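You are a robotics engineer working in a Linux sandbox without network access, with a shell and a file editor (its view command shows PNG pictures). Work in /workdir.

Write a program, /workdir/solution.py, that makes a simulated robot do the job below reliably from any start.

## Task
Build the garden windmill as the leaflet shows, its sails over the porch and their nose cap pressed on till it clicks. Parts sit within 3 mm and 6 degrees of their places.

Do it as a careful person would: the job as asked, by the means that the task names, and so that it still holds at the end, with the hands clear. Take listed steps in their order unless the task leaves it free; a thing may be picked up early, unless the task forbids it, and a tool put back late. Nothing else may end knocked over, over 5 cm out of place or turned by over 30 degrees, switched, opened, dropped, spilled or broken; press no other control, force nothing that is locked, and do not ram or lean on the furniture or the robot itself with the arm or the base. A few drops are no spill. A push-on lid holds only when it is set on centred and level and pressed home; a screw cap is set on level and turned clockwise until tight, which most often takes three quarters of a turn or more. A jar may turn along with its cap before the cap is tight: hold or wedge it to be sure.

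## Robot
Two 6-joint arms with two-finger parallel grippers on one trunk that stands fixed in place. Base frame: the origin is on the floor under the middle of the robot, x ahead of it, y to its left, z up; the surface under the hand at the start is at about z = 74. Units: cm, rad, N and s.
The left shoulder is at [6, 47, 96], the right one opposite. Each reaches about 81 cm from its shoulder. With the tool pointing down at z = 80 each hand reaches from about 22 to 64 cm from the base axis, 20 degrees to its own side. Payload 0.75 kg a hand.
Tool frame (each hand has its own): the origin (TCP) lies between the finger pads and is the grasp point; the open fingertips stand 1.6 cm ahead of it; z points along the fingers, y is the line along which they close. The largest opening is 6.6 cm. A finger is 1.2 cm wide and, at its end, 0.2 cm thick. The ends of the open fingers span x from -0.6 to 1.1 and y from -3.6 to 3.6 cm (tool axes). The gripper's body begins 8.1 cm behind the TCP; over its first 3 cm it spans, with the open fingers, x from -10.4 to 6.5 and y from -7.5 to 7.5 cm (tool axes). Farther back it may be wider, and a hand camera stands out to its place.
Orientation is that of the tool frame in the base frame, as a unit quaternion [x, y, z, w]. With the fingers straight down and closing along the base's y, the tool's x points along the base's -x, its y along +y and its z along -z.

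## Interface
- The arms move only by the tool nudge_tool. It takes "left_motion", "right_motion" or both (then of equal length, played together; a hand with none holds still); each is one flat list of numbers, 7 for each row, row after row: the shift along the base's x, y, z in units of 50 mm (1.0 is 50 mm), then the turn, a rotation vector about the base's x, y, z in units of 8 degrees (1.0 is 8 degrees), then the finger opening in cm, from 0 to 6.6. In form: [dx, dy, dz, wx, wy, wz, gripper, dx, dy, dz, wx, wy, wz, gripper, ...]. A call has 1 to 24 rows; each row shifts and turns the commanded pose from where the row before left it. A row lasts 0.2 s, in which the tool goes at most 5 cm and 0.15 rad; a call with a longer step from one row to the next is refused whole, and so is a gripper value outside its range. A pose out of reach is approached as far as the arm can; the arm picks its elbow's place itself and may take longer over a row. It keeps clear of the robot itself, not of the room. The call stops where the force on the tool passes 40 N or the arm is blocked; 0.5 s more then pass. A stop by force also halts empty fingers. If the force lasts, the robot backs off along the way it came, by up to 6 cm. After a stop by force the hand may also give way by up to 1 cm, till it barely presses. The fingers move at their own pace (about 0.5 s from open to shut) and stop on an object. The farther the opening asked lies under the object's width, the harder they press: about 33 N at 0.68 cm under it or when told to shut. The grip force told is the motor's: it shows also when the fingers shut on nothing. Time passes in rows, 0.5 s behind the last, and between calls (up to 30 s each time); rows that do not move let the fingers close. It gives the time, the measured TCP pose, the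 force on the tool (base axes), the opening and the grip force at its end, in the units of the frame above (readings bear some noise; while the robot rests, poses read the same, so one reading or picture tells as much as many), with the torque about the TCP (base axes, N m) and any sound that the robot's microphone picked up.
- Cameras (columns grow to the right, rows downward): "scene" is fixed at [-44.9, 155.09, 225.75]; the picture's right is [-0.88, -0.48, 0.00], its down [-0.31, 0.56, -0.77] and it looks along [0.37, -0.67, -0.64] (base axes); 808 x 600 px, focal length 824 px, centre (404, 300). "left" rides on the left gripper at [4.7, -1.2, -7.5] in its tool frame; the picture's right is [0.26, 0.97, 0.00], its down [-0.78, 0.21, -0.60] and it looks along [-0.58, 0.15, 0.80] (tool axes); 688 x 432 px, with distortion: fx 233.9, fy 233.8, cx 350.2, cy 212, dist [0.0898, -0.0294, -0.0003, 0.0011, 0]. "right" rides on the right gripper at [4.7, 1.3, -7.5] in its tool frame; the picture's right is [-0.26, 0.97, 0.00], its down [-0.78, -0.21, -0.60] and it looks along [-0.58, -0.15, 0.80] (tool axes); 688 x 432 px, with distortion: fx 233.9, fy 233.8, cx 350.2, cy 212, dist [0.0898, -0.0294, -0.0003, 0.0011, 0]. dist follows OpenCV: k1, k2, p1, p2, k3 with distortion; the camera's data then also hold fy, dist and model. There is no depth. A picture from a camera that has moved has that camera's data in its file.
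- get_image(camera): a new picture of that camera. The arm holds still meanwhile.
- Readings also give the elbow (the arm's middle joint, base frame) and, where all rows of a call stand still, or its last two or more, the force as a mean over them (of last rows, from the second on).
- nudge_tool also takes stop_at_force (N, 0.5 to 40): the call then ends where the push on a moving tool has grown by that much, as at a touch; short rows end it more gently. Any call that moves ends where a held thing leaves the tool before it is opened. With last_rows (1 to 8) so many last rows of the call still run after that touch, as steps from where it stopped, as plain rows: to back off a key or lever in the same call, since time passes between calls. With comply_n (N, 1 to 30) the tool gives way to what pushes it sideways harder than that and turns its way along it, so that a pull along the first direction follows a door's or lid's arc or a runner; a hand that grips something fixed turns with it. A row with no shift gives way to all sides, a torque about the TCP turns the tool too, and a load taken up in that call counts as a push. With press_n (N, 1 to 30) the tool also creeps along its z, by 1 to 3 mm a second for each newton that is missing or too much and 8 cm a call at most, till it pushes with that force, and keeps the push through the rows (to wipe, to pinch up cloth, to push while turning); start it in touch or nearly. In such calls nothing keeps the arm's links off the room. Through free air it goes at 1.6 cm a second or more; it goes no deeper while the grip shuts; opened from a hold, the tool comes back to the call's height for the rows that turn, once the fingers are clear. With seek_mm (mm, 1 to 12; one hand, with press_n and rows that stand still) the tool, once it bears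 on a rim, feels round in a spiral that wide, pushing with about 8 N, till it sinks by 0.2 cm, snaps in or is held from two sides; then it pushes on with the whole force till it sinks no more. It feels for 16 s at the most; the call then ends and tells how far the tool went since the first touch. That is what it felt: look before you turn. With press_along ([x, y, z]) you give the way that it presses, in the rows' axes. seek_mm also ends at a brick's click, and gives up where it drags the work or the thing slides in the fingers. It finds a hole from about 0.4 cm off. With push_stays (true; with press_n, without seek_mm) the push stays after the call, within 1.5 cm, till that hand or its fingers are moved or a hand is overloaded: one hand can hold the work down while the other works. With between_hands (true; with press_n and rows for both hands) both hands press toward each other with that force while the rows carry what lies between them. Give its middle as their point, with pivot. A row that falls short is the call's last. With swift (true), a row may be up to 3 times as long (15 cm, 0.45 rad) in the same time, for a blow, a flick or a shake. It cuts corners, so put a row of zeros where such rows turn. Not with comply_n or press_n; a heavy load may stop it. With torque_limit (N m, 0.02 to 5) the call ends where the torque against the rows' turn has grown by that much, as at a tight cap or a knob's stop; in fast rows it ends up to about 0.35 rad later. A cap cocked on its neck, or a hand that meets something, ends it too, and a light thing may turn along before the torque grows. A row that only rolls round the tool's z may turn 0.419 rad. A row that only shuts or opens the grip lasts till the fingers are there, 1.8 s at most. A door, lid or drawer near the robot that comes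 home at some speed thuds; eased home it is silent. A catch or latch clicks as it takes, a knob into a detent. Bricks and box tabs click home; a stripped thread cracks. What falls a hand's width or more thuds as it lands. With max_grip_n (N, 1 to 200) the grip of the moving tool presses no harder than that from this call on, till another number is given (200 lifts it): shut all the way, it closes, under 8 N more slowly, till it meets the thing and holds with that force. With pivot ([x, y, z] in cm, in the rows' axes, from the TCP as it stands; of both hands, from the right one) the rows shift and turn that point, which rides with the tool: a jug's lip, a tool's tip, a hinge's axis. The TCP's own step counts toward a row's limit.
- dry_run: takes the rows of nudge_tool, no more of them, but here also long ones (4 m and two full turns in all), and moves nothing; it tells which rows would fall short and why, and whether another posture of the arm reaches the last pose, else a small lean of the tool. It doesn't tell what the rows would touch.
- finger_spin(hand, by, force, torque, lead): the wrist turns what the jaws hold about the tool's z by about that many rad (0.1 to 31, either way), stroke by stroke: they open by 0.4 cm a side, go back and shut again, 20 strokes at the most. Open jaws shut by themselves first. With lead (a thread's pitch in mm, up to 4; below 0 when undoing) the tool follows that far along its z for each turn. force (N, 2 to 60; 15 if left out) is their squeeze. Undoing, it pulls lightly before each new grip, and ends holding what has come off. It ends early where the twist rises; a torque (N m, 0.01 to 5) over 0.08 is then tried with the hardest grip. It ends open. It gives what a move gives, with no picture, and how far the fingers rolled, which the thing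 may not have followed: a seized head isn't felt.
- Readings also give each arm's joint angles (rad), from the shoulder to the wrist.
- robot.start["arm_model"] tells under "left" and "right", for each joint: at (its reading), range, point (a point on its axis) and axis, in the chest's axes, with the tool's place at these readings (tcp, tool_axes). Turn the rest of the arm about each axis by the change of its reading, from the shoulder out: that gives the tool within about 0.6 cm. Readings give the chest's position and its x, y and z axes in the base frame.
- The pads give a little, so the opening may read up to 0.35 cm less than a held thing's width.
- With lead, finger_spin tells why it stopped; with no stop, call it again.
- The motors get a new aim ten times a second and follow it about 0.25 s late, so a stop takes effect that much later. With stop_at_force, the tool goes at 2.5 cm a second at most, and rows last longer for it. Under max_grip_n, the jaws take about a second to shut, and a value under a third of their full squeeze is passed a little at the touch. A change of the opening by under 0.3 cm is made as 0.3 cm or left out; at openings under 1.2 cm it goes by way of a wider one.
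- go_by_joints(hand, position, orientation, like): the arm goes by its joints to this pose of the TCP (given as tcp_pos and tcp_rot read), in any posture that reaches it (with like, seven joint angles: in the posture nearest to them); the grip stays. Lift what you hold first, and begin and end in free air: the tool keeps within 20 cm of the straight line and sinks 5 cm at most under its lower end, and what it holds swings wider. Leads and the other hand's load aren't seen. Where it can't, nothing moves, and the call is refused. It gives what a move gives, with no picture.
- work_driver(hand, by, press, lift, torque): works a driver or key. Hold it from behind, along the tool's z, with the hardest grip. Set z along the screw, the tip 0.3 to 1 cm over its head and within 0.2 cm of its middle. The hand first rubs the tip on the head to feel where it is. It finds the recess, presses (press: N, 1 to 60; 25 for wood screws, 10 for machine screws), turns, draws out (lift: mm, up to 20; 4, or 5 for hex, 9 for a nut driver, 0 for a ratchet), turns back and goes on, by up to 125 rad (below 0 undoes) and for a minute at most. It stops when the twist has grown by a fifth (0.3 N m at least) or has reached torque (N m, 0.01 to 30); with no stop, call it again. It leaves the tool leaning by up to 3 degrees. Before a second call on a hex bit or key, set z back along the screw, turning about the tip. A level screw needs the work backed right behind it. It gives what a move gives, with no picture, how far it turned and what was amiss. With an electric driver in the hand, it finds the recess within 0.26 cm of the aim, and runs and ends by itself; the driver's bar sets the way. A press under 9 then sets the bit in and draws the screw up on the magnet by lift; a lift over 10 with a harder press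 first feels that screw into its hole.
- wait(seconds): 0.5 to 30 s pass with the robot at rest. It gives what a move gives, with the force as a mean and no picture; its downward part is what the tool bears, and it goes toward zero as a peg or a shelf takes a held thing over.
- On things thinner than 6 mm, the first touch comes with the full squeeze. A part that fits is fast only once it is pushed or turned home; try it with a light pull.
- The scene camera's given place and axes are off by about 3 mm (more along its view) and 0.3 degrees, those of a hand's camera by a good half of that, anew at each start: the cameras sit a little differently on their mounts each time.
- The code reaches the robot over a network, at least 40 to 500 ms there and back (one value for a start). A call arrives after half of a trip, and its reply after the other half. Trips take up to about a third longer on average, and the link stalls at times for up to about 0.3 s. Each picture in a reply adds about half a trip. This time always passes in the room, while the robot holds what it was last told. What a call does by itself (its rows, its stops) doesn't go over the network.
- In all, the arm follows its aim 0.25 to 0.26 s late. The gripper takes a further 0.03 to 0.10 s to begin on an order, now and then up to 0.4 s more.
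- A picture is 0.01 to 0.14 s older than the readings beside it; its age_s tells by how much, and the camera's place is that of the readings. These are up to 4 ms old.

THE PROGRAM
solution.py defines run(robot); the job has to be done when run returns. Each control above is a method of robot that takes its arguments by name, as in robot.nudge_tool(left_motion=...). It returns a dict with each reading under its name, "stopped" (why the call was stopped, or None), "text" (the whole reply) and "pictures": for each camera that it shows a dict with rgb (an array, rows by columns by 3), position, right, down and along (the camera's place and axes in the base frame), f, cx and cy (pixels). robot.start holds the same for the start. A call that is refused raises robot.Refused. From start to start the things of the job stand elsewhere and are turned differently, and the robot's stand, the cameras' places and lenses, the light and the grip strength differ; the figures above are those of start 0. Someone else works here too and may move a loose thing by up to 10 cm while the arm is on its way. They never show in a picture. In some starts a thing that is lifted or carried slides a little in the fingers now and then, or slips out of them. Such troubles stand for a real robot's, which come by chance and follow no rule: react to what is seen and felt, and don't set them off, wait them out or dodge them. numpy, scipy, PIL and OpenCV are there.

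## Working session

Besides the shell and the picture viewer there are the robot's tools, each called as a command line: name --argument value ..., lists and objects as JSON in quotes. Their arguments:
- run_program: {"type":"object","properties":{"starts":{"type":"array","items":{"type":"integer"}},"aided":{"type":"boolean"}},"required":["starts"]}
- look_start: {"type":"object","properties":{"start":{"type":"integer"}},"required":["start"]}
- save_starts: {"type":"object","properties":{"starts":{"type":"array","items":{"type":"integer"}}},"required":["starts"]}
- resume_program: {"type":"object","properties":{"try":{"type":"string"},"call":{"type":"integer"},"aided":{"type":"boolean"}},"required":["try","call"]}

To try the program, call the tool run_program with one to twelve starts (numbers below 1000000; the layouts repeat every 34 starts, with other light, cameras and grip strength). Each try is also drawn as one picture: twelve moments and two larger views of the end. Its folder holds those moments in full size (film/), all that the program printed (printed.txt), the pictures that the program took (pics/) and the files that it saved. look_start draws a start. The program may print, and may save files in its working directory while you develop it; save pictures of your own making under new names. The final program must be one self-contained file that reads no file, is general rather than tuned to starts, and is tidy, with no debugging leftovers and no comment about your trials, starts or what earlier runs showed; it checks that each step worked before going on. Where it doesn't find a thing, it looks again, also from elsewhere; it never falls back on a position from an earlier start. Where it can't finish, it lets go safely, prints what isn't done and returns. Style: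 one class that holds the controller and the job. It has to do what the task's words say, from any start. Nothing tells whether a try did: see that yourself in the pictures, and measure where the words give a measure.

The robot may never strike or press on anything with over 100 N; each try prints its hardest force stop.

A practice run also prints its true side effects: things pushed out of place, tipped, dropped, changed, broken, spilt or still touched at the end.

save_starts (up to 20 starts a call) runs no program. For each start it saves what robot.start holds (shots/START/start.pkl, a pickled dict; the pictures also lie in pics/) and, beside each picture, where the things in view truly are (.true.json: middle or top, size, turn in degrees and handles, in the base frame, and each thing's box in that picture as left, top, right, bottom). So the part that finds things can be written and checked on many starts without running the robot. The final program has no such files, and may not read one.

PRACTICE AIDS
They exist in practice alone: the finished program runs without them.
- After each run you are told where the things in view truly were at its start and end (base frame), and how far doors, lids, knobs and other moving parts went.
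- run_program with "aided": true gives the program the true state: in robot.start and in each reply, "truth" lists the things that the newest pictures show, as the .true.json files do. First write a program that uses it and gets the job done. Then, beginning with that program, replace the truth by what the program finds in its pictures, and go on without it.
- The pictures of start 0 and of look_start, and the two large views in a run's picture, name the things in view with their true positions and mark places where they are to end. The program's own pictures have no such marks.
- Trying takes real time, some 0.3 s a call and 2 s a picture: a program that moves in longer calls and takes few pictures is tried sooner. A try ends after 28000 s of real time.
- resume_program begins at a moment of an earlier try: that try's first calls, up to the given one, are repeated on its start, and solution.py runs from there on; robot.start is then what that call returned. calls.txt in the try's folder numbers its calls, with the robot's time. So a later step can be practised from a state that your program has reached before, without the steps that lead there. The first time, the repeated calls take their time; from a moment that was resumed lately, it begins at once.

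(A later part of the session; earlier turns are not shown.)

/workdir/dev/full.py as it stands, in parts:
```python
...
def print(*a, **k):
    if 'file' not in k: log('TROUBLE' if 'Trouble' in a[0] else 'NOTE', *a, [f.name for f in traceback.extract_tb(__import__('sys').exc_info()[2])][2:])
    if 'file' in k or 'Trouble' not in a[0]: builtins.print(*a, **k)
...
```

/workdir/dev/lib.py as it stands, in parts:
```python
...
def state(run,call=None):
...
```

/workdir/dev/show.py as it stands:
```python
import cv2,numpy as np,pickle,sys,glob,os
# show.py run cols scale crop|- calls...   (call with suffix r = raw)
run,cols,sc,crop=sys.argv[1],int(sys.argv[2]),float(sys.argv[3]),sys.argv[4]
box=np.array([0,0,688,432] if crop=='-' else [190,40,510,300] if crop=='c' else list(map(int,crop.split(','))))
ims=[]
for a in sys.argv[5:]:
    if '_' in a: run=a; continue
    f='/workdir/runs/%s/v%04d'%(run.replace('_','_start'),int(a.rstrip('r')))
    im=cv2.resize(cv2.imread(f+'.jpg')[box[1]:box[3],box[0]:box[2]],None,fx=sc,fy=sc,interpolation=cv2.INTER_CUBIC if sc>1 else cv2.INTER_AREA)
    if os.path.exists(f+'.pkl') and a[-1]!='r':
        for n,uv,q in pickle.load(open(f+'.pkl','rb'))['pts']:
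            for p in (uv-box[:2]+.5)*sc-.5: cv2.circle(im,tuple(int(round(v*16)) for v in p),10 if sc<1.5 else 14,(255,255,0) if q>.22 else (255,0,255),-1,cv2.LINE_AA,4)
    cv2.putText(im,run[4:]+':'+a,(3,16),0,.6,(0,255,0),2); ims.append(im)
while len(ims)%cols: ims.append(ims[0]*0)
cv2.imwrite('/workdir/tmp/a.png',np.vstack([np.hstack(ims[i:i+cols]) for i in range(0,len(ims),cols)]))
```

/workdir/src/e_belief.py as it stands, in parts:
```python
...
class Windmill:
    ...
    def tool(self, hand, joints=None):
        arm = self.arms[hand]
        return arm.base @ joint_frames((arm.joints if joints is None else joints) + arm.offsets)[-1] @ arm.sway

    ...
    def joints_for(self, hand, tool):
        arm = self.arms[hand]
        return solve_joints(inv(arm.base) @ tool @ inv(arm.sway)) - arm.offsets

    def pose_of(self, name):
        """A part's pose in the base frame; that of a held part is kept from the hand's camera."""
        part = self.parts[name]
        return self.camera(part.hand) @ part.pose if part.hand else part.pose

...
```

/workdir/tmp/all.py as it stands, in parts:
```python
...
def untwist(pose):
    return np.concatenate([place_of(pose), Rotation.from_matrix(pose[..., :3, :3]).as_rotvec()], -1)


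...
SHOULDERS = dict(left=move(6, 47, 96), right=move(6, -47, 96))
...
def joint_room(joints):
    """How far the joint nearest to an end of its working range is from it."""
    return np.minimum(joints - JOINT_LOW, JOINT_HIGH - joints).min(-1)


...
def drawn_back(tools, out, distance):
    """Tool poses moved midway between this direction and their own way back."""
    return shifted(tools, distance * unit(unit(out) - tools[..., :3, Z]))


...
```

```bash
cd /workdir && cat src/d_vision.py
```

```text
# ---------------------------------------------------------------- pictures

SIGHTS = np.array([(np.sin(lean) * np.cos(a), np.sin(lean) * np.sin(a), np.cos(lean))
                   for lean, count in ((0, 1), (22 * DEG, 8), (42 * DEG, 12), (60 * DEG, 16))
                   for a in np.arange(count) * 2 * np.pi / count])


def tones(rgb):
    """Brightness and two colour differences, scaled for finding edges."""
    r, g, b = rgb[..., 0], rgb[..., 1], rgb[..., 2]
    total = r + g + b + 60
    return np.stack([total / 520, 3.5 * (r - g) / total, 1.6 * (r + g - 2 * b) / total], -1)


def plain_tones(rgb):
    """Like tones, but blur mixes these evenly, so that edges stay where they are."""
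    return (rgb / np.float32(255)) ** 1.4 @ np.array([(1, 3, 1.5), (1, -3, 1.5), (1, 0, -3)], np.float32)


def project(view, points):
    return points[..., :2] / np.maximum(points[..., 2:], 1e-3) * view.f + view.centre


def rays_of(view, pixels):
    return np.c_[(pixels - view.centre) / view.f, np.ones(len(pixels))]


def on_level(view, pixels, height):
    """Where the rays through these pixels meet a level plane."""
    rays, eye = rays_of(view, pixels) @ view.pose[:3, :3].T, place_of(view.pose)
    return eye + rays * ((height - eye[Z]) / np.minimum(rays[:, Z], -1e-3))[:, None]


def find_table(views):
    """The pose of the table top: that at which wood gives way to something else all along its rim."""
    grid = np.stack(np.meshgrid(np.arange(0.0, 120), np.arange(-100.0, 101), [TABLE]), -1)[:, :, 0]
    wood, seen = 0, np.float32(0.01)
    for view in views:
        pixels = project(view, apply(inv(view.pose), grid))
        wood, seen = wood + lookup(np.sqrt(view.wood) * view.free, pixels), seen + lookup(view.free, pixels)
    wood = np.where(seen > 1, wood / seen, np.nan)
    rim = np.array([(x, y, 0) for t in np.linspace(-0.97, 0.97, 40) for side in (1, -1) for x, y in ((side, t), (t, side))])
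    best = np.array([58.0, 0, 0])
    for step in (1.5, 0.4):
        stances = best + step * np.mgrid[-12:13, -18:19, -15:16].reshape(3, -1).T * (1, 1, DEG)
        inner, outer = (lookup(wood, (apply(standing(stances), rim * TABLE_HALF + by * np.trunc(rim)) - grid[0, 0])[..., :2])
                        for by in (-step - 0.3, step + 0.3))
        best = stances[np.nansum(inner - outer, 1).argmax()]
    return standing(best)


def ahead(points):
    """Whether points lie where the table roughly is."""
    return (points[..., X] > 19) & (points[..., X] < 88) & (np.abs(points[..., Y]) < 68)


def lookup(image, pixels):
    flat = np.clip(pixels, -9, 9999).astype(np.float32).reshape(len(pixels), -1, 2)
    return cv2.remap(image, flat, None, cv2.INTER_LINEAR).reshape(pixels.shape[:-1] + image.shape[2:])


def blank_out(view, mask, corners, margin):
    """Strikes a convex solid, given in the camera's axes, from a mask."""
    front, back = corners[corners[:, Z] >= 0.3], corners[corners[:, Z] < 0.3][:, None]
    if len(front):
        cut = back + (front - back) * ((0.3 - back[..., Z]) / (front[:, Z] - back[..., Z]))[..., None]
        hull = cv2.convexHull(project(view, np.vstack([front, cut.reshape(-1, 3)])).round().astype(np.int32))
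        cv2.fillConvexPoly(mask, hull, 0)
        cv2.polylines(mask, [hull], True, 0, 2 * margin + 1)


def camera_pose(picture):
    pose = move(*picture["position"])
    pose[:3, :3] = Rotation.from_matrix(np.array([picture[k] for k in ("right", "down", "along")]).T).as_matrix()
    return pose


def develop(picture):
    """A picture without lens distortion, with its tones and its light as judged by the table top."""
    f, centre = picture["f"], np.array([picture["cx"], picture["cy"]])
    lens, ideal = (np.array([[f, 0, centre[0]], [0, fy, centre[1]], [0, 0, 1]]) for fy in (picture.get("fy", f), f))
    inner = np.pad(np.ones(np.subtract(picture["rgb"].shape[:2], 8), np.uint8), 4)
    rgb, free = (cv2.undistort(image, lens, np.array(picture.get("dist", np.zeros(5))), None, ideal)
                 for image in (np.asarray(picture["rgb"], np.uint8), inner))
    view = Bag(rgb=rgb, f=f, centre=centre, pose=camera_pose(picture), free=free * inner, light=np.ones(3),
               tone=tones(cv2.GaussianBlur(rgb.astype(np.float32), (0, 0), 0.6)),
               plain=cv2.GaussianBlur(plain_tones(rgb), (0, 0), 0.6))
    pixels = np.argwhere(free[::8, ::8])[:, ::-1] * 8
    wood = rgb[pixels[:, 1], pixels[:, 0]].astype(float)
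    wood = wood[ahead(on_level(view, pixels, TABLE)) & (wood[:, 0] > 90) & (wood[:, 1] > 1.1 * wood[:, 2])]
    if len(wood) > 30:
        view.light = np.percentile(wood, 55, axis=0) / PAINTS["table"]
    view.wood = likeness(view, view.tone, np.array(PAINTS["table"]), np.float32(1))
    return view


def cast(bodies, rays):
    """Depth, paint, normal and body number where each ray first meets a (solids, pose) of the list."""
    hit = Bag(depth=np.full(len(rays), np.inf), paint=np.zeros((len(rays), 3)) + PAINTS["table"],
              normal=np.zeros((len(rays), 3)), body=np.full(len(rays), -1))
    for number, (solids, pose) in enumerate(bodies):
        eye, along = place_of(inv(pose)), rays @ pose[:3, :3] + 1e-12
        a, b = (solids.low - eye) / along, (solids.high - eye) / along
        near = np.flatnonzero(np.minimum(a, b).max(1).clip(0) < np.minimum(np.maximum(a, b).min(1), hit.depth))
        if not len(near):
            continue
        slope = solids.planes[:, :3] @ along[near].T + 1e-12
        reach = -(solids.planes[:, :3] @ eye + solids.planes[:, 3])[:, None] / slope
        entries = np.where(slope < 0, reach, -np.inf)
        entry = np.maximum.reduceat(entries, solids.first)
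        leave = np.minimum.reduceat(np.where(slope > 0, reach, np.inf), solids.first)
        entry[(entry >= leave) | (entry <= 0)] = np.inf
        solid, depth = entry.argmin(0), entry.min(0)
        face = ((entries == depth) & (solids.owner[:, None] == solid)).argmax(0)
        first = depth < hit.depth[near]
        near = near[first]
        hit.depth[near], hit.paint[near], hit.body[near] = depth[first], solids.paints[solid[first]], number
        hit.normal[near] = solids.planes[face[first], :3] @ pose[:3, :3].T
    return hit


def shaded(hit, up):
    """The colours of a cast under light from above, and how much each surface faces that light."""
    facing = np.where(hit.body < 0, 1, np.clip(hit.normal @ up, -0.2, 1))
    lit = np.maximum(facing, facing * (2 - facing))
    return hit.paint * (SIDE_LIGHT + (1 - SIDE_LIGHT) * lit[:, None]), facing


def likeness(view, seen, colours, facing):
    """From 0 to 1: how well the tones seen agree with these colours in the picture's light."""
    due = tones(np.minimum(colours * view.light, 255)).astype(np.float32)
    slack = (0.32 - 0.14 * facing).astype(np.float32)
    miss = (np.log((seen[..., 0] + 1e-3) / due[..., 0]) / slack) ** 2
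    miss += ((seen[..., 1] - due[..., 1]) / (0.06 + 0.25 * np.abs(due[..., 1] - 0.24))) ** 2
    miss += ((seen[..., 2] - due[..., 2]) / (0.07 + 0.15 * np.abs(due[..., 2] - 0.47))) ** 2
    return 1 / (1 + 0.25 * miss) ** 2


def gloss_likeness(view, seen, colours, facing):
    """Like likeness, for paint, whose tops may be pale with glare."""
    glare = 85 * (facing > 0.9)[..., None]
    return np.maximum(likeness(view, seen, colours, facing), 0.6 * likeness(view, seen, colours + glare, facing))


def templates(thing, rest):
    """For each line of sight, points on and around a thing that rests so.

    A row holds the point, the thing's colour there or next to it, how much that surface faces the light,
    whether the point is on the thing, and whether it bears the key paint.
    """
    key = rest.round(2).tobytes()
    if key not in thing.templates:
        corners, rows, random = apply(rest, thing.corners), [], np.random.default_rng(0)
        middle = (corners.min(0) + corners.max(0)) / 2
        for sight in SIGHTS:
            eye = move(*(middle + (30 + thing.radius) * sight)) @ spin(Z, np.arctan2(sight[Y], sight[X]))
            eye = eye @ spin(Y, np.arccos(sight[Z]) + np.pi)
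            flat = project(Bag(f=1, centre=0), apply(inv(eye), corners))
            step = np.sqrt(np.ptp(flat, axis=0).prod()) / 36
            halo = round(0.012 / step) + 1
            grid = np.stack(np.meshgrid(*(np.arange(low - 2 * halo * step, high + 2 * halo * step, step)
                                          for low, high in zip(flat.min(0), flat.max(0))), [1.0]), -1)
            hit = cast([(thing, inv(eye) @ rest)], grid.reshape(-1, 3))
            away, nearest = distance_transform_edt(hit.body.reshape(grid.shape[:2]) < 0, return_indices=True)
            away, nearest = away.ravel(), np.ravel_multi_index(nearest, away.shape).ravel()
            used = np.flatnonzero((away == 0) | ((away > halo) & (away <= 2 * halo)))
            colours, facing = shaded(hit, eye[Z, :3])
            _, group, sizes = np.unique(hit.paint[used] @ (1, 1e3, 1e6) + 0.5 * (facing[used] > 0.5),
                                        return_inverse=True, return_counts=True)
            share = np.cumsum(sizes[np.sort(group)] ** -0.5)
            order = np.lexsort((random.random(len(used)), group))
            drawn = used[order[np.searchsorted(share, (np.arange(120) + 0.5) / 120 * share[-1])]]
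            source = nearest[drawn]
            rows.append(np.c_[apply(eye, grid.reshape(-1, 3)[drawn] * hit.depth[source, None]), colours[source],
                              facing[source], away[drawn] == 0, (hit.paint[drawn] == PAINTS[thing.key]).all(1)])
        thing.templates[key] = np.array(rows, np.float32)
    return thing.templates[key]


def match(view, template, spots, stride=1):
    """How much a picture speaks for a thing at each (x, y, yaw); what it doesn't show counts nothing."""
    poses = inv(view.pose) @ standing(spots)
    toward_eye = -np.einsum("nij,ni->nj", poses[:, :3, :3], place_of(poses)) - template[0, :, :3].mean(0)
    rows = template[(toward_eye @ SIGHTS.T).argmax(1), ::stride]
    pixels = project(view, apply(poses.astype(np.float32), rows[..., :3]))
    like = gloss_likeness(view, lookup(view.tone, pixels), rows[..., 3:6], rows[..., 6])
    ground = lookup(view.ground, pixels)
    vote = 0.6 * (like - ground - 0.02) / (like + ground + 0.02) + 0.4 * (like - ground)
    return (np.where(rows[..., 7] > 0, vote, -np.maximum(vote, 0)) * lookup(view.unclaimed, pixels)).mean(1)


def search(views, thing, rest, random, allowed):
    """The likeliest poses of a thing on the table by its colours, each with the pictures that show it best."""
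    template = templates(thing, rest)
    marks = template[template[..., 8] > 0]
    typical = marks[marks[:, 6].argsort()[[len(marks) // 3, len(marks) * 5 // 6]]]
    seeds, scores = [np.zeros((0, 3))], [np.zeros(0)]
    for view in views:
        like = np.maximum(*(gloss_likeness(view, view.tone[::2, ::2], mark[3:6], mark[6]) for mark in typical))
        like = (like - view.ground[::2, ::2]) * view.unclaimed[::2, ::2]
        pixels = np.argwhere(like > 0.1)[:, ::-1] * 2
        pixels = pixels[allowed(on_level(view, pixels, TABLE + marks[:, Z].mean()))]
        if not len(pixels):
            continue
        _, cell, crowd = np.unique(pixels // 24 @ (1, 99), return_inverse=True, return_counts=True)
        chance = like[pixels[:, 1] // 2, pixels[:, 0] // 2].astype(float) ** 2 / np.sqrt(crowd[cell])
        count = min(8 * len(pixels), 800 + 3000 // len(views))
        pixels = pixels[random.choice(len(pixels), count, p=chance / chance.sum())]
        mark, yaw = marks[random.integers(len(marks), size=count), None, :3], random.uniform(-np.pi, np.pi, count)
        places = on_level(view, pixels, TABLE + mark[:, 0, Z]) - apply(spin(Z, yaw), mark)[:, 0]
        seeds.append(np.c_[places[:, :2], yaw])
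        scores.append(np.where(allowed(places), match(view, template, seeds[-1], 3), -1))
    seeds = np.vstack(seeds)[np.argsort(-np.concatenate(scores))]
    spread = np.array([0.5 + 0.15 * thing.radius, 0.5 + 0.15 * thing.radius, 0.12 + 1 / thing.radius])

    def shown(view, spot):
        return lookup(view.unclaimed, project(view, apply(inv(view.pose) @ standing(spot), template[0, :, :3]))).mean()

    while len(seeds):
        near = length(seeds[:, :2] - seeds[0, :2]) < 2 + 0.6 * thing.radius
        spots, seeds = seeds[near][:6], seeds[~near]
        nearest = sorted(views, key=lambda view: -shown(view, spots[0]) / length(place_of(view.pose - standing(spots[0]))))[:3]
        for scale in (1, 0.8, 0.6, 0.4, 0.3, 0.2, 0.12, 0.07):
            tries = np.repeat(spots[:max(1, round(6 * scale))], 20, axis=0)
            tries[1:] += random.normal(size=tries[1:].shape) * spread * scale
            tries = np.vstack([tries, spots[0] + np.outer(np.arange(1, 8), (0, 0, np.pi / 4))])
            score = sum(match(view, template, tries) for view in nearest)
            spots = tries[np.argsort(-score)]
        yield Bag(score=score.max() / (0.3 + sum(shown(view, spots[0]) for view in nearest)), pose=standing(spots[0]) @ rest,
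                  views=[view for view in nearest if shown(view, spots[0]) > 0.25])


def visible_edges(view, bodies):
    """The edges of the first body that should show, with the change of tone due across each."""
    thing, pose = bodies[0]
    points, tangents = apply(pose, thing.points), thing.tangents @ pose[:3, :3].T
    flat = points[:, :2] / np.maximum(points[:, 2:], 1e-3)
    along = tangents[:, :2] - flat * tangents[:, 2:]
    span = length(along) * 0.16 * view.f / np.maximum(points[:, Z], 1e-3)
    span *= (points[:, Z] > 2) & (lookup(view.free, project(view, points)) > 0)
    pitch = max(2.5, span.sum() / 900)
    used = np.flatnonzero(np.diff(np.cumsum(span) // pitch, prepend=0))
    used = used[cast(bodies, np.c_[flat[used], np.ones(len(used))]).depth > 0.998 * points[used, Z] - 0.03]
    points, flat, along = points[used], flat[used], unit(along[used])
    normals = np.c_[-along[:, 1], along[:, 0]]
    beside = np.vstack([flat + pixels / view.f * normals for pixels in (-1.5, -0.05, 0.05, 1.5)])
    hit = cast(bodies, np.c_[beside, np.ones(len(beside))])
    due = np.split(tones(np.minimum(shaded(hit, view.pose[Z, :3])[0] * view.light, 270)), 4)
    paint, normal, body = (np.split(values, 4) for values in (hit.paint, hit.normal, hit.body))
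    step = (due[3] + due[2] - due[1] - due[0]) / 2
    smooth = (paint[1] == paint[2]).all(1) & ((normal[1] * normal[2]).sum(1) > 0.85)
    shows = (((due[3] - due[0]) * (due[2] - due[1])).sum(1) > 0.005) & ~smooth
    points, normals = points[shows], normals[shows]
    slope = np.c_[normals, -(normals * flat[shows]).sum(1)] * view.f / points[:, 2:] @ pose[:3, :3]
    return Bag(pixels=project(view, points), normals=normals, step=step[shows], level=(due[1] + due[2])[shows, 0] / 2,
               outer=np.minimum(body[1], body[2])[shows] < 0, due=np.minimum(np.square(step[shows]).sum(1) / 0.05, 1),
               shadowed=np.interp(length(points), (13, 20), (0.7, 0.2)), motion=np.c_[slope, np.cross(apply(inv(pose), points), slope)])


def changes_across(image, edges, reach):
    """The pixels at each half step across each edge, and how much the image changes there."""
    line = edges.pixels[:, None] + np.arange(-reach - 1, reach + 1.1, 0.5)[:, None] * edges.normals[:, None]
    along = edges.normals[:, None, ::-1] * (1, -1)
    profile = sum(lookup(image, line + side * along) for side in (-0.7, 0.7)) / 2
    return line[:, 2:-2], profile[:, 4:] - profile[:, :-4]


def edge_strength(view, edges, reach):
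    """From 0 to 1 at each half pixel across each edge: how much the picture shows that edge there."""
    line, change = changes_across(view.tone, edges, reach)
    change[..., 0] *= np.clip(edges.level[:, None] / (lookup(view.tone, line)[..., 0] + 1e-3), 1, 2)
    size, hue = length(change), edges.step[:, None, 1:]
    agreement = np.clip((change * unit(edges.step)[:, None]).sum(-1) / (size + 1e-6), 0, 1) ** 2
    by_hue = np.clip(((change[..., 1:] * hue).sum(-1) + 0.01) / (0.4 * np.square(hue).sum(-1) + 0.01), 0, 1)
    size *= np.maximum(np.maximum(agreement, by_hue * edges.shadowed[:, None]), 0.15 * edges.outer[:, None])
    size *= lookup(view.free, line)
    return size ** 2 / (size ** 2 + (0.04 + 0.18 * length(edges.step))[:, None] ** 2)


def rough_fit(view, edges, spread, random):
    """The twist, drawn from this covariance, that lays most edges on edges of the picture."""
    root = np.linalg.cholesky(spread + 1e-12 * np.eye(6))
    motion = edges.motion @ root
    scatter = np.percentile(length(motion), 80)
    reach = int(min(3.5 * scatter + 2, 36))
    some = slice(None, None, len(motion) // 130 + 1)
    strength = edge_strength(view, Bag(**{key: value[some] for key, value in vars(edges).items()}), reach)
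    best, scale, rows = np.zeros((1, 6)), 1.3, np.arange(len(strength))
    while scale * scatter > 0.4:
        blurred = cv2.GaussianBlur(strength, (0, 1), max(0.6 * scale * scatter, 0.5))
        tries = np.vstack([best, best[random.integers(len(best), size=400)] + scale * random.normal(size=(400, 6))])
        columns = np.clip(np.rint(2 * (tries @ motion[some].T + reach)), 0, 4 * reach).astype(int)
        score = blurred[rows, columns].mean(1) * np.exp(-0.006 * np.square(tries).sum(1))
        best, scale = tries[np.argsort(-score)[:6]], 0.6 * scale
    return root @ best[0]


def fine_fit(view, edges, spread, drift):
    """Robust least squares on the edges near by, for a body that has gone `drift` from its prior.

    Gives the further twist, what the picture alone tells of it, and the share of edges found.
    The seventh unknown is how far bright surfaces bleed over dark ones.
    """
    strength, size = edge_strength(view, edges, 3), length(changes_across(view.plain, edges, 3)[1])
    a, b, c = size[:, :-2], size[:, 1:-1], size[:, 2:]
    peak = (b > a) & (b >= c)
    offsets = np.arange(-2.5, 2.6, 0.5) + 0.25 * (c - a) / np.maximum(2 * b - a - c, 1e-6) * peak
    motion = np.c_[edges.motion, np.tanh(2 * edges.step[:, 0])]
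    prior = np.zeros((7, 7))
    prior[:6, :6], prior[6, 6] = inv(spread + 1e-10 * np.eye(6)), 1 / 0.15 ** 2
    step, rows = np.zeros(7), np.arange(len(motion))
    for width in (2.0, 1.4, 1.0, 0.8, 0.8):
        weights = peak * strength[:, 1:-1] / (1 + ((offsets - (motion @ step)[:, None]) / width) ** 2) ** 2
        chosen = weights.argmax(1)
        weighted = motion.T * weights[rows, chosen] * 1.5
        information, pull = weighted @ motion, weighted @ offsets[rows, chosen]
        step = np.linalg.solve(information + prior, pull - prior[:, :6] @ drift)
    seen = weights.max(1)
    share = information[:6, 6] / (information[6, 6] + prior[6, 6])
    return Bag(step=step[:6], information=information[:6, :6] - np.outer(share, information[6, :6]),
               pull=pull[:6] - share * pull[6], weights=seen, quality=seen.sum() / np.maximum(seen, edges.due).sum(),
               pixels=edges.pixels + offsets[rows, chosen, None] * edges.normals)


def fit_body(view, bodies, spread, random):
    """Fits the first body to the picture; None if too little of it shows."""
    (thing, pose), drift = bodies[0], np.zeros(6)
    edges = visible_edges(view, bodies)
    for turn in range(5):
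        if len(edges.pixels) < 10:
            return None
        if turn == 0 and np.einsum("ij,jk,ik->i", edges.motion, spread, edges.motion).mean() > 1:
            step = rough_fit(view, edges, spread, random)
        else:
            fit = fine_fit(view, edges, spread, drift)
            step = fit.step
            if turn == 4 or np.abs(edges.motion @ step).max() < 1.2:
                fit.pull, fit.step, fit.edges = fit.pull + fit.information @ drift, drift + step, edges
                return fit
        drift = drift + step
        edges = visible_edges(view, [(thing, pose @ twist(drift))] + bodies[1:])


def support(fit):
    """How much of a picture's edges a fit accounts for; an edge claimed twice counts once."""
    crowd = np.exp(-np.square(fit.pixels[:, None] - fit.pixels).sum(-1) / 8) @ fit.weights
    return (fit.weights ** 2 / (crowd + 1e-6)).sum()


def far_fit(view, bodies, noise, upset, least, random):
    """The move of the first body, by up to several times an upset, that accounts for clearly more edges, or None."""
    (thing, pose), (spread, axes), found = bodies[0], upset, None
    for step in random.normal(size=(60, 6)) * spread * (3, 3, 3, 2, 2, 2):
        jump = axes @ twist(step) @ inv(axes)
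        root = adjoint(inv(jump) @ axes) * spread
        fit = fit_body(view, [(thing, pose @ jump)] + bodies[1:], noise + root @ root.T, random)
        if fit and fit.quality > 0.35 and fit.quality * support(fit) > least:
            least, found = fit.quality * support(fit), jump @ twist(fit.step)
    return found


def edge_credit(view, bodies):
    """How many of the first body's edges show in the picture, less a share of those that should."""
    edges = visible_edges(view, bodies)
    return (edge_strength(view, edges, 1).max(1) - 0.25 * edges.due).sum() if len(edges.due) else 0


def mismatches(view, scenes, region):
    """How badly each of several scenes, drawn over a part of the picture and lit face by face as that is, agrees with it."""
    outside = np.ones_like(view.free)
    blank_out(view, outside, region, 3)
    x, y, width, height = cv2.boundingRect((view.free > outside).astype(np.uint8))
    if width * height < 30:
        return np.zeros(len(scenes))
    stride = int(np.sqrt(width * height) / 110) + 1
    window = np.s_[y:y + height:stride, x:x + width:stride]
    used, seen = (view.free > outside)[window], view.tone[window]
    rays, misses = rays_of(view, np.mgrid[window][::-1].reshape(2, -1).T), []
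    for bodies in scenes:
        hit = cast(bodies, rays)
        colours = np.minimum(shaded(hit, view.pose[Z, :3])[0].reshape(seen.shape) * view.light, 255)
        faces = np.unique((hit.normal.round(2) @ (1, 1e3, 1e6))[used.ravel()], return_inverse=True)[1]
        for due, real in zip(np.moveaxis(colours, -1, 0), view.rgb[window][used].T):
            due[used] *= np.clip((np.bincount(faces, real) + 500) / (np.bincount(faces, due[used]) + 500), 0.5, 1.4)[faces]
        real, due = (cv2.GaussianBlur(image.mean(2) * used + 1, (0, 0), 14 / stride) for image in (view.rgb[window], colours))
        colours *= (real / due)[..., None]
        miss = np.square(seen - tones(cv2.GaussianBlur(colours, (0, 0), 1.0 / stride))).sum(-1)
        misses.append(stride ** 2 * (miss / (miss + 0.3))[used].sum() - 8 * edge_credit(view, bodies))
    return np.array(misses)
```

```bash
cd /workdir && cat dev/debug.py dev/full.py dev/lib.py dev/at.sh dev/ed.py dev/mk.sh; W=200 dev/at.sh 037_53 575 603
```

```text
# ---- dev harness
import pickle, time, os, traceback
np.set_printoptions(precision=2, suppress=True, linewidth=220)
class Counted:
    def __init__(s, r, n=0): s.r, s.n, s.start, s.Refused, s.last = r, n, r.start, r.Refused, r.start
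    truth = (); watch = ()
    def __getattr__(s, k):
        def f(**kw):
            s.n += 1
            out = getattr(s.r, k)(**kw)
            if k != 'get_image': s.last = out
            elif 'truth' in out: s.truth = out['truth']
            for l in out['text'].split('\n'):
                if k != 'get_image' and not l.startswith(('time', 'left_', 'right_', 'chest', 'left joints', 'right joints', 'stops so far')): log('NOTE', l[:160])
            return out
        return f
LOG = open('log.txt', 'w'); R = None
def log(*a):
    print(R.n if R else 0, *[('%.2f' % x if isinstance(x, float) else x) for x in a], file=LOG, flush=True)
Windmill.trace = lambda s, *a: (a[0] != 'cand' or R.n > 40) and log(*a)
_look, _snap = Windmill.look, Windmill.snap
def look(w, hand, *a, **k):
    v = _look(w, hand, *a, **k); v.pose = w.camera(hand)
    pts = [(n, visible_edges(v, w.scene_of(v, n)).pixels.astype(np.float32), f.quality) for n, f in v.fits.items() if f]
    pickle.dump(dict(pts=pts, pose=v.pose, f=v.f, centre=v.centre, light=v.light, hand=hand, arm=Bag(**{**vars(w.arms[hand]),'view':None}), free=cv2.imencode('.png', v.free)[1],
                     parts={n: w.pose_of(n) for n in w.parts}), open('v%04d.pkl' % R.n, 'wb'))
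    log('  look', hand, ' '.join('%s:%d' % (n[:3] + n[8:], f.quality * 100) for n, f in v.fits.items() if f))
    for n in R.watch:
        if n in w.parts and R.truth:
            m = w.parts[n].model; c = apply(w.pose_of(n), [(m.low + m.high) / 2])[0]; t = min(R.truth, key=lambda t: length(t['centre'] - c))
            if length(t['centre'] - c) < 2.5: log('    true', t['name'][-8:], t['centre'], t['yaw'], t['tilt'], t['foot_top_z'], 'err', c - t['centre'])
    return v
def snap(w, hand):
    v = _snap(w, hand); cv2.imwrite('v%04d.jpg' % R.n, v.rgb[..., ::-1], [cv2.IMWRITE_JPEG_QUALITY, 95, cv2.IMWRITE_JPEG_SAMPLING_FACTOR, cv2.IMWRITE_JPEG_SAMPLING_FACTOR_444]); return v
Windmill.look, Windmill.snap = look, snap
_edge = Windmill.edge_to; EDGE = open('edge.txt', 'w')
def edge(w, hand, joints, *a):
    arm = w.arms[hand]; start, before = arm.joints.copy(), arm.aim.copy(); out = _edge(w, hand, joints, *a)
    print(R.n, hand, (arm.load or 'none').split()[0], traceback.extract_stack()[-2].name, *['%.5f' % x for x in np.r_[start, joints, arm.joints, before, arm.aim, R.last[hand + '_wrist_force'], R.last[hand + '_moment']]], file=EDGE, flush=True); return out
Windmill.edge_to = edge
_drive = Windmill.drive; PUSH = open('push.txt', 'w')
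def drive(w, **aims):
    try: return _drive(w, **aims)
    finally:
        for h in aims:
            a = w.arms[h]
            if a.push.any(): print(R.n, h, *['%.4f' % x for x in np.r_[a.joints, np.array(aims[h])[-1], a.push, R.last[h + '_wrist_force'], R.last[h + '_moment']]], file=PUSH, flush=True)
Windmill.drive = drive
def save(w, tag):
    d = {k: v for k, v in vars(w).items() if k != 'robot' and not callable(v)}
    d['parts'] = {n: Bag(**{**vars(p), 'model': None, 'seat': p.seat and next((('SEATS', k) for k in SEATS if SEATS[k] is p.seat), 'HOLDERS')}) for n, p in w.parts.items()}
    pickle.dump((R.n, d), open('state%04d.pkl' % R.n, 'wb')); log('=====', tag, 'cpu', round(time.process_time()))
def begin(robot, resume=None):
    global R
    R = Counted(robot)
    if not resume or 'arm_model' in robot.start and robot.start.get('time', 1) == 0: return Windmill(R)
    if isinstance(resume, list):
        def miss(f):
            arms = pickle.load(open(f, 'rb'))[1]['arms']
            if 'left_tcp_pos' in robot.start: return sum(length(place_of(SHOULDERS[h] @ joint_frames(arms[h].joints)[-1]) - robot.start[h + '_tcp_pos']) for h in HANDS)
            return sum(length(place_of(SHOULDERS[h] @ joint_frames(arms[h].joints)[-1] @ arms[h].told_mount) - p['position']) for h, p in robot.start['pictures'].items() if h in HANDS)
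        resume = min(['/workdir/runs/%s_start%s/state%04d.pkl' % (*r.split('_')[:2], int(r.split('_')[2])) for r in resume], key=miss)
    R.which = int(resume.split('_start')[1].split('/')[0])
    w = Windmill.__new__(Windmill); R.n, d = pickle.load(open(resume, 'rb')); vars(w).update(d); w.robot = R
    w.failures = getattr(w, 'failures', [])
    for a in w.arms.values(): a.push = np.resize(a.push, 6)
    for n, p in w.parts.items():
        if hasattr(p, 'seated'): p.seat = 'SEATS' if p.seated else 'HOLDERS' if p.on in FIXTURES else None; del p.seated
        p.model, p.seat = MODELS[n], p.seat and (SEATS[p.seat[1]] if isinstance(p.seat, tuple) else globals()[p.seat][n])
    return w

_advance = Windmill.advance
def advance(w, n): save(w, n); return _advance(w, n)
Windmill.advance = advance
_place = Windmill.place_foot
def place(w): save(w, 'site'); return _place(w)
Windmill.place_foot = place
import builtins
def print(*a, **k):
    if 'file' not in k: log('TROUBLE' if 'Trouble' in a[0] else 'NOTE', *a, [f.name for f in traceback.extract_tb(__import__('sys').exc_info()[2])][2:])
    if 'file' in k or 'Trouble' not in a[0]: builtins.print(*a, **k)
def run(robot):
    w = begin(robot)
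    try: w.build()
    except Exception as e: log('FAIL', e, traceback.format_exc()[-900:])
    save(w, 'end')
import os
os.environ.setdefault('OPENBLAS_NUM_THREADS','1')
import glob,pickle,time,sys,json
exec(compile(''.join(open(f).read() for f in sorted(glob.glob('/workdir/src/*.py'))),'/workdir/tmp/all.py','exec'))
open('/workdir/tmp/all.py','w').write(''.join(open(f).read() for f in sorted(glob.glob('/workdir/src/*.py'))))
np.set_printoptions(precision=2,suppress=True,linewidth=200)
def sdir(s): return glob.glob(f'/workdir/runs/01[567]_start{s}')[0]
def sheet(ims,cols,size,name='/workdir/tmp/a.png'):
    out=[]
    for im in ims:
        s=min(size[0]/im.shape[1],size[1]/im.shape[0]); im=cv2.resize(im,None,fx=s,fy=s,interpolation=cv2.INTER_AREA)
        out.append(cv2.copyMakeBorder(im,0,max(0,size[1]-im.shape[0]),0,max(0,size[0]-im.shape[1]),0)[:size[1],:size[0]])
    while len(out)%cols: out.append(np.zeros_like(out[0]))
    cv2.imwrite(name,np.vstack([np.hstack(out[i:i+cols]) for i in range(0,len(out),cols)]))
def draw(rgb,pts,box=None,scale=2,label=''):
    """pts: list of (pixels, weights)"""
    if box is None: box=np.array([0,0,rgb.shape[1],rgb.shape[0]])
    box=np.array(box)
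    im=cv2.resize(rgb[box[1]:box[3],box[0]:box[2],::-1],None,fx=scale,fy=scale,interpolation=cv2.INTER_CUBIC)
    for uv,w in pts:
        for i,p in enumerate((uv-box[:2]+.5)*scale-.5):
            cv2.circle(im,tuple(int(round(v*16)) for v in p),16,(255,255,0) if w is None or w[i]>0.25 else (255,0,255),-1,cv2.LINE_AA,4)
    cv2.putText(im,label,(4,18),0,.6,(0,255,0),2)
    return im
TRUE={'windmill foot':'foot','porch':'porch','stage deck':'deck','white railing':'railing','large thatched storey':'large','medium thatched storey':'medium','small thatched storey':'small','green cap floor':'floor','windshaft':'shaft','cap roof':'roof','cream sail pair':'cream','red sail pair':'red','red finial':'finial','yellow nose cap':'nose','nose cap':'nose'}
class Fake:
    def __init__(s,n):
        s.start=pickle.load(open(f'/workdir/shots/{n}/start.pkl','rb')); s.k={'left':0,'right':0}; s.n=n; s.truth={}
    def get_image(s,camera):
        r=pickle.load(open(f'{sdir(s.n)}/{camera}{s.k[camera]}.pkl','rb')); s.k[camera]+=1
        for t in r['truth']:
            s.truth[TRUE.get(t['name'],t['name'])]=upright(*t['centre'][:2],t['foot_top_z'][0],t['yaw']*DEG)
            if t['name'] not in TRUE: s.other=t
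        return r
def overlay(w,v,scale=2,box=None,label='',names=None):
    pts=[]; v.pose=w.camera(v.hand,v.joints)
    for n in names or w.parts:
        e=visible_edges(v,w.scene_of(v,n))
        if len(e.pixels)>3: pts.append((e.pixels,edge_strength(v,e,1).max(1)))
    return draw(v.rgb,pts,box,scale,label)
def state(run,call=None):
    d='/workdir/runs/'+run.replace('_','_start'); f=d+'/state%04d.pkl'%call if call else sorted(glob.glob(d+'/state*.pkl'))[-1]
    w=Windmill.__new__(Windmill); n,d=pickle.load(open(f,'rb')); vars(w).update(d)
    w.failures = getattr(w, 'failures', [])
    for a in w.arms.values(): a.push = np.resize(a.push, 6)
    for n, p in w.parts.items():
        if hasattr(p, 'seated'): p.seat = 'SEATS' if p.seated else 'HOLDERS' if p.on in FIXTURES else None; del p.seated
        p.model, p.seat = MODELS[n], p.seat and (SEATS[p.seat[1]] if isinstance(p.seat, tuple) else globals()[p.seat][n])
    return w
def why(w,st,show=10):
    names=[next((n for n,m in MODELS.items() if m.bulk is o[0]),'?') for o in st.obstacles]
    for i in np.argsort(st.table.ravel())[:show]:
        h,k,g=np.unravel_index(i,st.table.shape); G=st.thing.grips[g]; hand=HANDS[h]
        if np.isinf(st.table[h,k,g]): break
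        Q=w.joints_for(hand,drawn_back(st.tools[k,g],st.out,np.array([0,.4,1])[:,None]*STAND_OFF))
        c={n:w.clearance(hand,Q,hand_balls(G.opening),o,True).min() for n,o in [('-',[]),('self',[(st.thing.bulk,st.poses[k])])]+[(n,[o]) for n,o in zip(names,st.obstacles)]}
        n=min(c,key=c.get); print(hand,k,'w',G.width,'tilt',round(np.arcsin(G.pose[Z,X])/DEG),'cost %.2f'%st.table[h,k,g],n,round(c[n],2),Q[0])
def saved(f):
    """a view and a stand-in belief from a saved look"""
    if '/' not in f: r,c=f.rsplit('_',1); f='/workdir/runs/%s/v%04d.pkl'%(r.replace('_','_start'),int(c))
    d=pickle.load(open(f,'rb')); rgb=np.ascontiguousarray(cv2.imread(f[:-3]+'jpg')[...,::-1])
    v=Bag(rgb=rgb,f=d['f'],centre=d['centre'],pose=d['pose'],light=d['light'],hand=d['hand'],free=cv2.imdecode(d['free'],0),arm=d['arm'],parts=d['parts'],q={n:q for n,_,q in d['pts']},
          tone=tones(cv2.GaussianBlur(rgb.astype(np.float32),(0,0),0.6)),plain=cv2.GaussianBlur(plain_tones(rgb),(0,0),0.6))
    v.whole=cv2.erode((rgb.max(2)>0).astype(np.uint8),np.ones((9,9)),borderValue=0)
    v.jaws=[(JAW,inv(v.arm.mount)@np.diag([1,s,1,1])@move(y=v.arm.width/2)) for s in (1,-1)]
    v.wood=likeness(v,v.tone,np.array(PAINTS['table']),np.float32(1))
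    w=Windmill.__new__(Windmill); w.parts={n:Bag(model=MODELS[n],pose=p,hand=None) for n,p in d['parts'].items()}; w.random=np.random.default_rng(0)
    return w,v
def grips(w,st):
  for k in range(min(len(st.poses),4)):
    print(k,place_of(st.poses[k]),*[[(G.width,round(np.arcsin(G.pose[Z,X])/DEG)) for g,G in enumerate(st.thing.grips) if np.isfinite(st.table[h,k,g]) and w.has_room(st,h,k,g)][:12] for h in (0,1)])
def st0(run):
    d='/workdir/runs/'+run.replace('_','_start'); f=sorted(glob.glob(d+'/state*.pkl'))[0]
    w=Windmill.__new__(Windmill); n,d=pickle.load(open(f,'rb')); vars(w).update(d)
    for n, p in w.parts.items(): p.model, p.seat = MODELS[n], p.seat and (SEATS[p.seat[1]] if isinstance(p.seat, tuple) else globals()[p.seat][n])
    return w
def topmap(w,scale=5,label=''):
    im=np.full((int(80*scale),int(150*scale),3),255,np.uint8)
    px=lambda p:np.c_[(75-p[:,1])*scale,(92-p[:,0])*scale].astype(np.int32)
    cv2.polylines(im,[px(apply(w.table,np.array([(1,1,0),(1,-1,0),(-1,-1,0),(-1,1,0)])*TABLE_HALF))],True,(0,0,0))
    cv2.line(im,(0,int((92-17.8)*scale)),(im.shape[1],int((92-17.8)*scale)),(255,0,0))
    for n in sorted(w.parts,key=lambda n:w.pose_of(n)[2,3]):
        for c,_ in MODELS[n].bulk.shapes:
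            h=cv2.convexHull(px(apply(w.pose_of(n),c))); cv2.fillConvexPoly(im,h,[min(255,v)*.9 for v in PAINTS[MODELS[n].key][::-1]]); cv2.polylines(im,[h],True,(0,0,0))
    cv2.putText(im,label,(4,18),0,.6,(0,0,255),2)
    return im
#!/bin/sh
# at.sh RUN_START from to [grep -v pattern]
awk -v a=$2 -v b=$3 '$1+0>=a && $1+0<=b' /workdir/runs/$(echo $1 | sed 's/_/_start/')/log.txt | grep -v "stops so far" | grep -Ev "${4:-^\$}" | sed -E 's/  +/ /g; s/\[ /[/g; s/ \]/]/g' | cut -c1-${W:-150}
import re
def sub(f,old,new,count=1):
    p='/workdir/src/'+f+'.py' if '/' not in f else f; s=open(p).read()
    assert old in s, (f,old[:70])
    open(p,'w').write(s.replace(old,new) if count==0 else s.replace(old,new,count))
def put(f,new,after=None):
    """replace (or insert after `after`) each def in `new`"""
    p='/workdir/src/'+f+'.py'; s=open(p).read()
    ind=re.match(r'\n*( *)',new).group(1)
    def span(name):
        m=re.search(r'^(%s@\w+\n)?%sdef %s\(.*?(?=^%s\S|^\S|\Z)'%(ind,ind,name,ind),s,re.S|re.M)
        return m and m.span()
    for m in re.finditer(r'^(?:%s@\w+\n)?%sdef (\w+)\(.*?(?=^%s\S|\Z)'%(ind,ind,ind),new,re.S|re.M):
        name=m.group(1); body=m.group(0).rstrip()+('\n\n' if ind else '\n\n\n'); sp=span(name)
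        if sp: s=s[:sp[0]]+body+s[sp[1]:]
        else:
            e=span(after)[1] if after else len(s); s=s[:e]+body+s[e:]
        after=name
    open(p,'w').write(s)
def drop(f,name,ind='    '):
    p='/workdir/src/'+f+'.py'; s=open(p).read()
    m=re.search(r'^(%s@\w+\n)?%sdef %s\(.*?(?=^%s\S|^\S|\Z)'%(ind,ind,name,ind),s,re.S|re.M)
    open(p,'w').write(s[:m.start()]+s[m.end():])
#!/bin/sh
# mk.sh [extra files]: solution.py = src + extras
cd /workdir && cat src/*.py "$@" > solution.py && python -c "import ast;ast.parse(open('/workdir/solution.py').read())"
575 lower [0.05 -0.02 0.79 0. -0. -0.] [0. 0. 0.]
576 lower [-0. 0. 0.29 0. 0. 0.] [0. 0. 0.]
577 lower [0.01 -0.03 0.02 0. 0. -0.] [0. 0. 0.]
578 look right dec:29 foo:5 med:36 rac:34 lar:47 rai5:35 rai1:44 rai4:53 rai8:49 rai7:49 rai3:55 rai2:56 sma:62
579 look left dec:42 cre:68 red:41 rac:59 blo:77 sha:36 rai4:65 rai2:81 rai3:60 rai7:68 rai8:52 rai5:52 sma:63
584 look left dec:31 foo:31 red:43 cre:67 rac:53 lar:20 sha:45 rai4:60 rai2:45 rai3:57 rai8:64 rai1:56 rai7:67 rai6:65 rai5:59 sma:61
585 look right dec:30 foo:5 sma:73 med:42 rac:33 lar:49 rai5:34 rai1:53 rai4:55 rai8:51 rai7:49 rai3:51 rai2:53
585 left small True [0.03 -0.06 0.01 -0. 0. 0.]
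585 ===== floor cpu 126
585 plan floor to small skew 0.00 right 4.15 3.70 0.34
589 look right red:18 cre:11 flo:54
593 look right flo:49 red:0 cre:33
593 at grip [-0.1 -0. -0.75 -0. -0.01 -0.]
593 TROUBLE Trouble with the floor: the jaws did not get round the floor. ['advance', '<genexpr>', 'carry', 'take', 'reach_for']
594 TROUBLE Trouble with the floor: a pose is out of reach. ['let_go', 'glide', 'posture']
595 TROUBLE Trouble with the floor: a pose is out of reach. ['let_go', 'glide', 'posture']
596 TROUBLE Trouble with the floor: a pose is out of reach. ['let_go', 'glide', 'posture']
597 TROUBLE Trouble with the floor: a pose is out of reach. ['let_go', 'glide', 'posture']
598 TROUBLE Trouble with the floor: a pose is out of reach. ['let_go', 'glide', 'posture']
599 TROUBLE Trouble with the floor: a pose is out of reach. ['let_go', 'glide', 'posture']
600 TROUBLE Trouble with the floor: a pose is out of reach. ['let_go', 'glide', 'posture']
601 TROUBLE Trouble in taking the hands clear: a pose is out of reach. ['let_go', 'glide', 'posture']
602 TROUBLE Trouble in taking the hands clear: a pose is out of reach. ['let_go', 'glide', 'posture']
603 TROUBLE Trouble in taking the hands clear: a pose is out of reach. ['let_go', 'glide', 'posture']
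603 NOTE Not done: floor, shaft, roof, cream, red, nose, finial. []
603 ===== end cpu 127
```

```bash
cd /workdir && grep -E "^59[0-4] " runs/037_start53/edge.txt; sed -n '588,597p' runs/037_start53/calls.txt | cut -c1-200; cat > tmp/c1.py <<'E'
exec(open('/workdir/dev/lib.py').read())
w=state('037_53'); a=w.arms['right']
print(a.joints, a.aim, a.offsets, untwist(inv(SHOULDERS['right'])@a.base), joint_room(a.joints))
print(w.pose_of('floor')); print(w.tool('right'))
w0=state('037_53',585); print(w0.pose_of('floor'))
g=a.grip
print(w.joints_for('right',w.pose_of('floor')@g.pose), w0.joints_for('right',w0.pose_of('floor')@g.pose))
print(w.joints_for('right',drawn_back(w.tool('right'),-w.tool('right')[:3,Z],np.linspace(0,3.5,5)[:,None])))
E
python tmp/c1.py; cd dev; python show.py 037_53 2 1 - 589 593
```

```text
592 right none reach_for 0.21003 1.18559 0.53295 0.12039 1.72116 0.28600 0.20968 1.18729 0.56572 0.12217 1.68281 0.28437 0.21034 1.18614 0.54455 0.12053 1.69798 0.28400 0.21211 1.18119 0.53379 0.12336 1.71281 0.28832 0.20855 1.18093 0.56772 0.12666 1.67942 0.28037 0.20000 0.40000 4.80000 -0.10000 0.17000 0.02000
588 696.6 s nudge_tool
589 696.7 s get_image
590 697.8 s nudge_tool
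591 699.3 s nudge_tool
592 700.1 s go_by_joints
593 700.2 s get_image
594 701.0 s go_by_joints
595 701.8 s go_by_joints
596 702.6 s go_by_joints
597 703.3 s go_by_joints
[0.21 1.19 0.54 0.12 1.7  0.28] [0.21 1.16 0.54 0.12 1.7  0.28] [-0.    0.    0.   -0.03  0.04 -0.02] [-0.02  0.04  0.13 -0.    0.   -0.  ] 0.03397437437206463
[[  0.06  -1.    -0.    56.57]
 [  1.     0.06   0.   -34.45]
 [ -0.    -0.     1.    73.99]
 [  0.     0.     0.     1.  ]]
[[ -0.94   0.05  -0.34  57.68]
 [  0.05   1.     0.02 -34.52]
 [  0.34   0.    -0.94  78.14]
 [  0.     0.     0.     1.  ]]
[[  0.06  -1.    -0.    56.42]
 [  1.     0.06   0.   -34.44]
 [ -0.    -0.     1.    74.  ]
 [  0.     0.     0.     1.  ]]
[0.21 1.18 0.58 0.12 1.68 0.29] [0.21 1.16 0.61 0.13 1.66 0.28]
[[0.21 1.19 0.54 0.12 1.7  0.28]
 [0.21 1.2  0.48 0.12 1.74 0.29]
 [0.21 1.23 0.4  0.12 1.8  0.29]
 [0.21 1.32 0.19 0.13 1.92 0.3 ]
 [0.2  1.31 0.19 0.13 1.93 0.3 ]]
```

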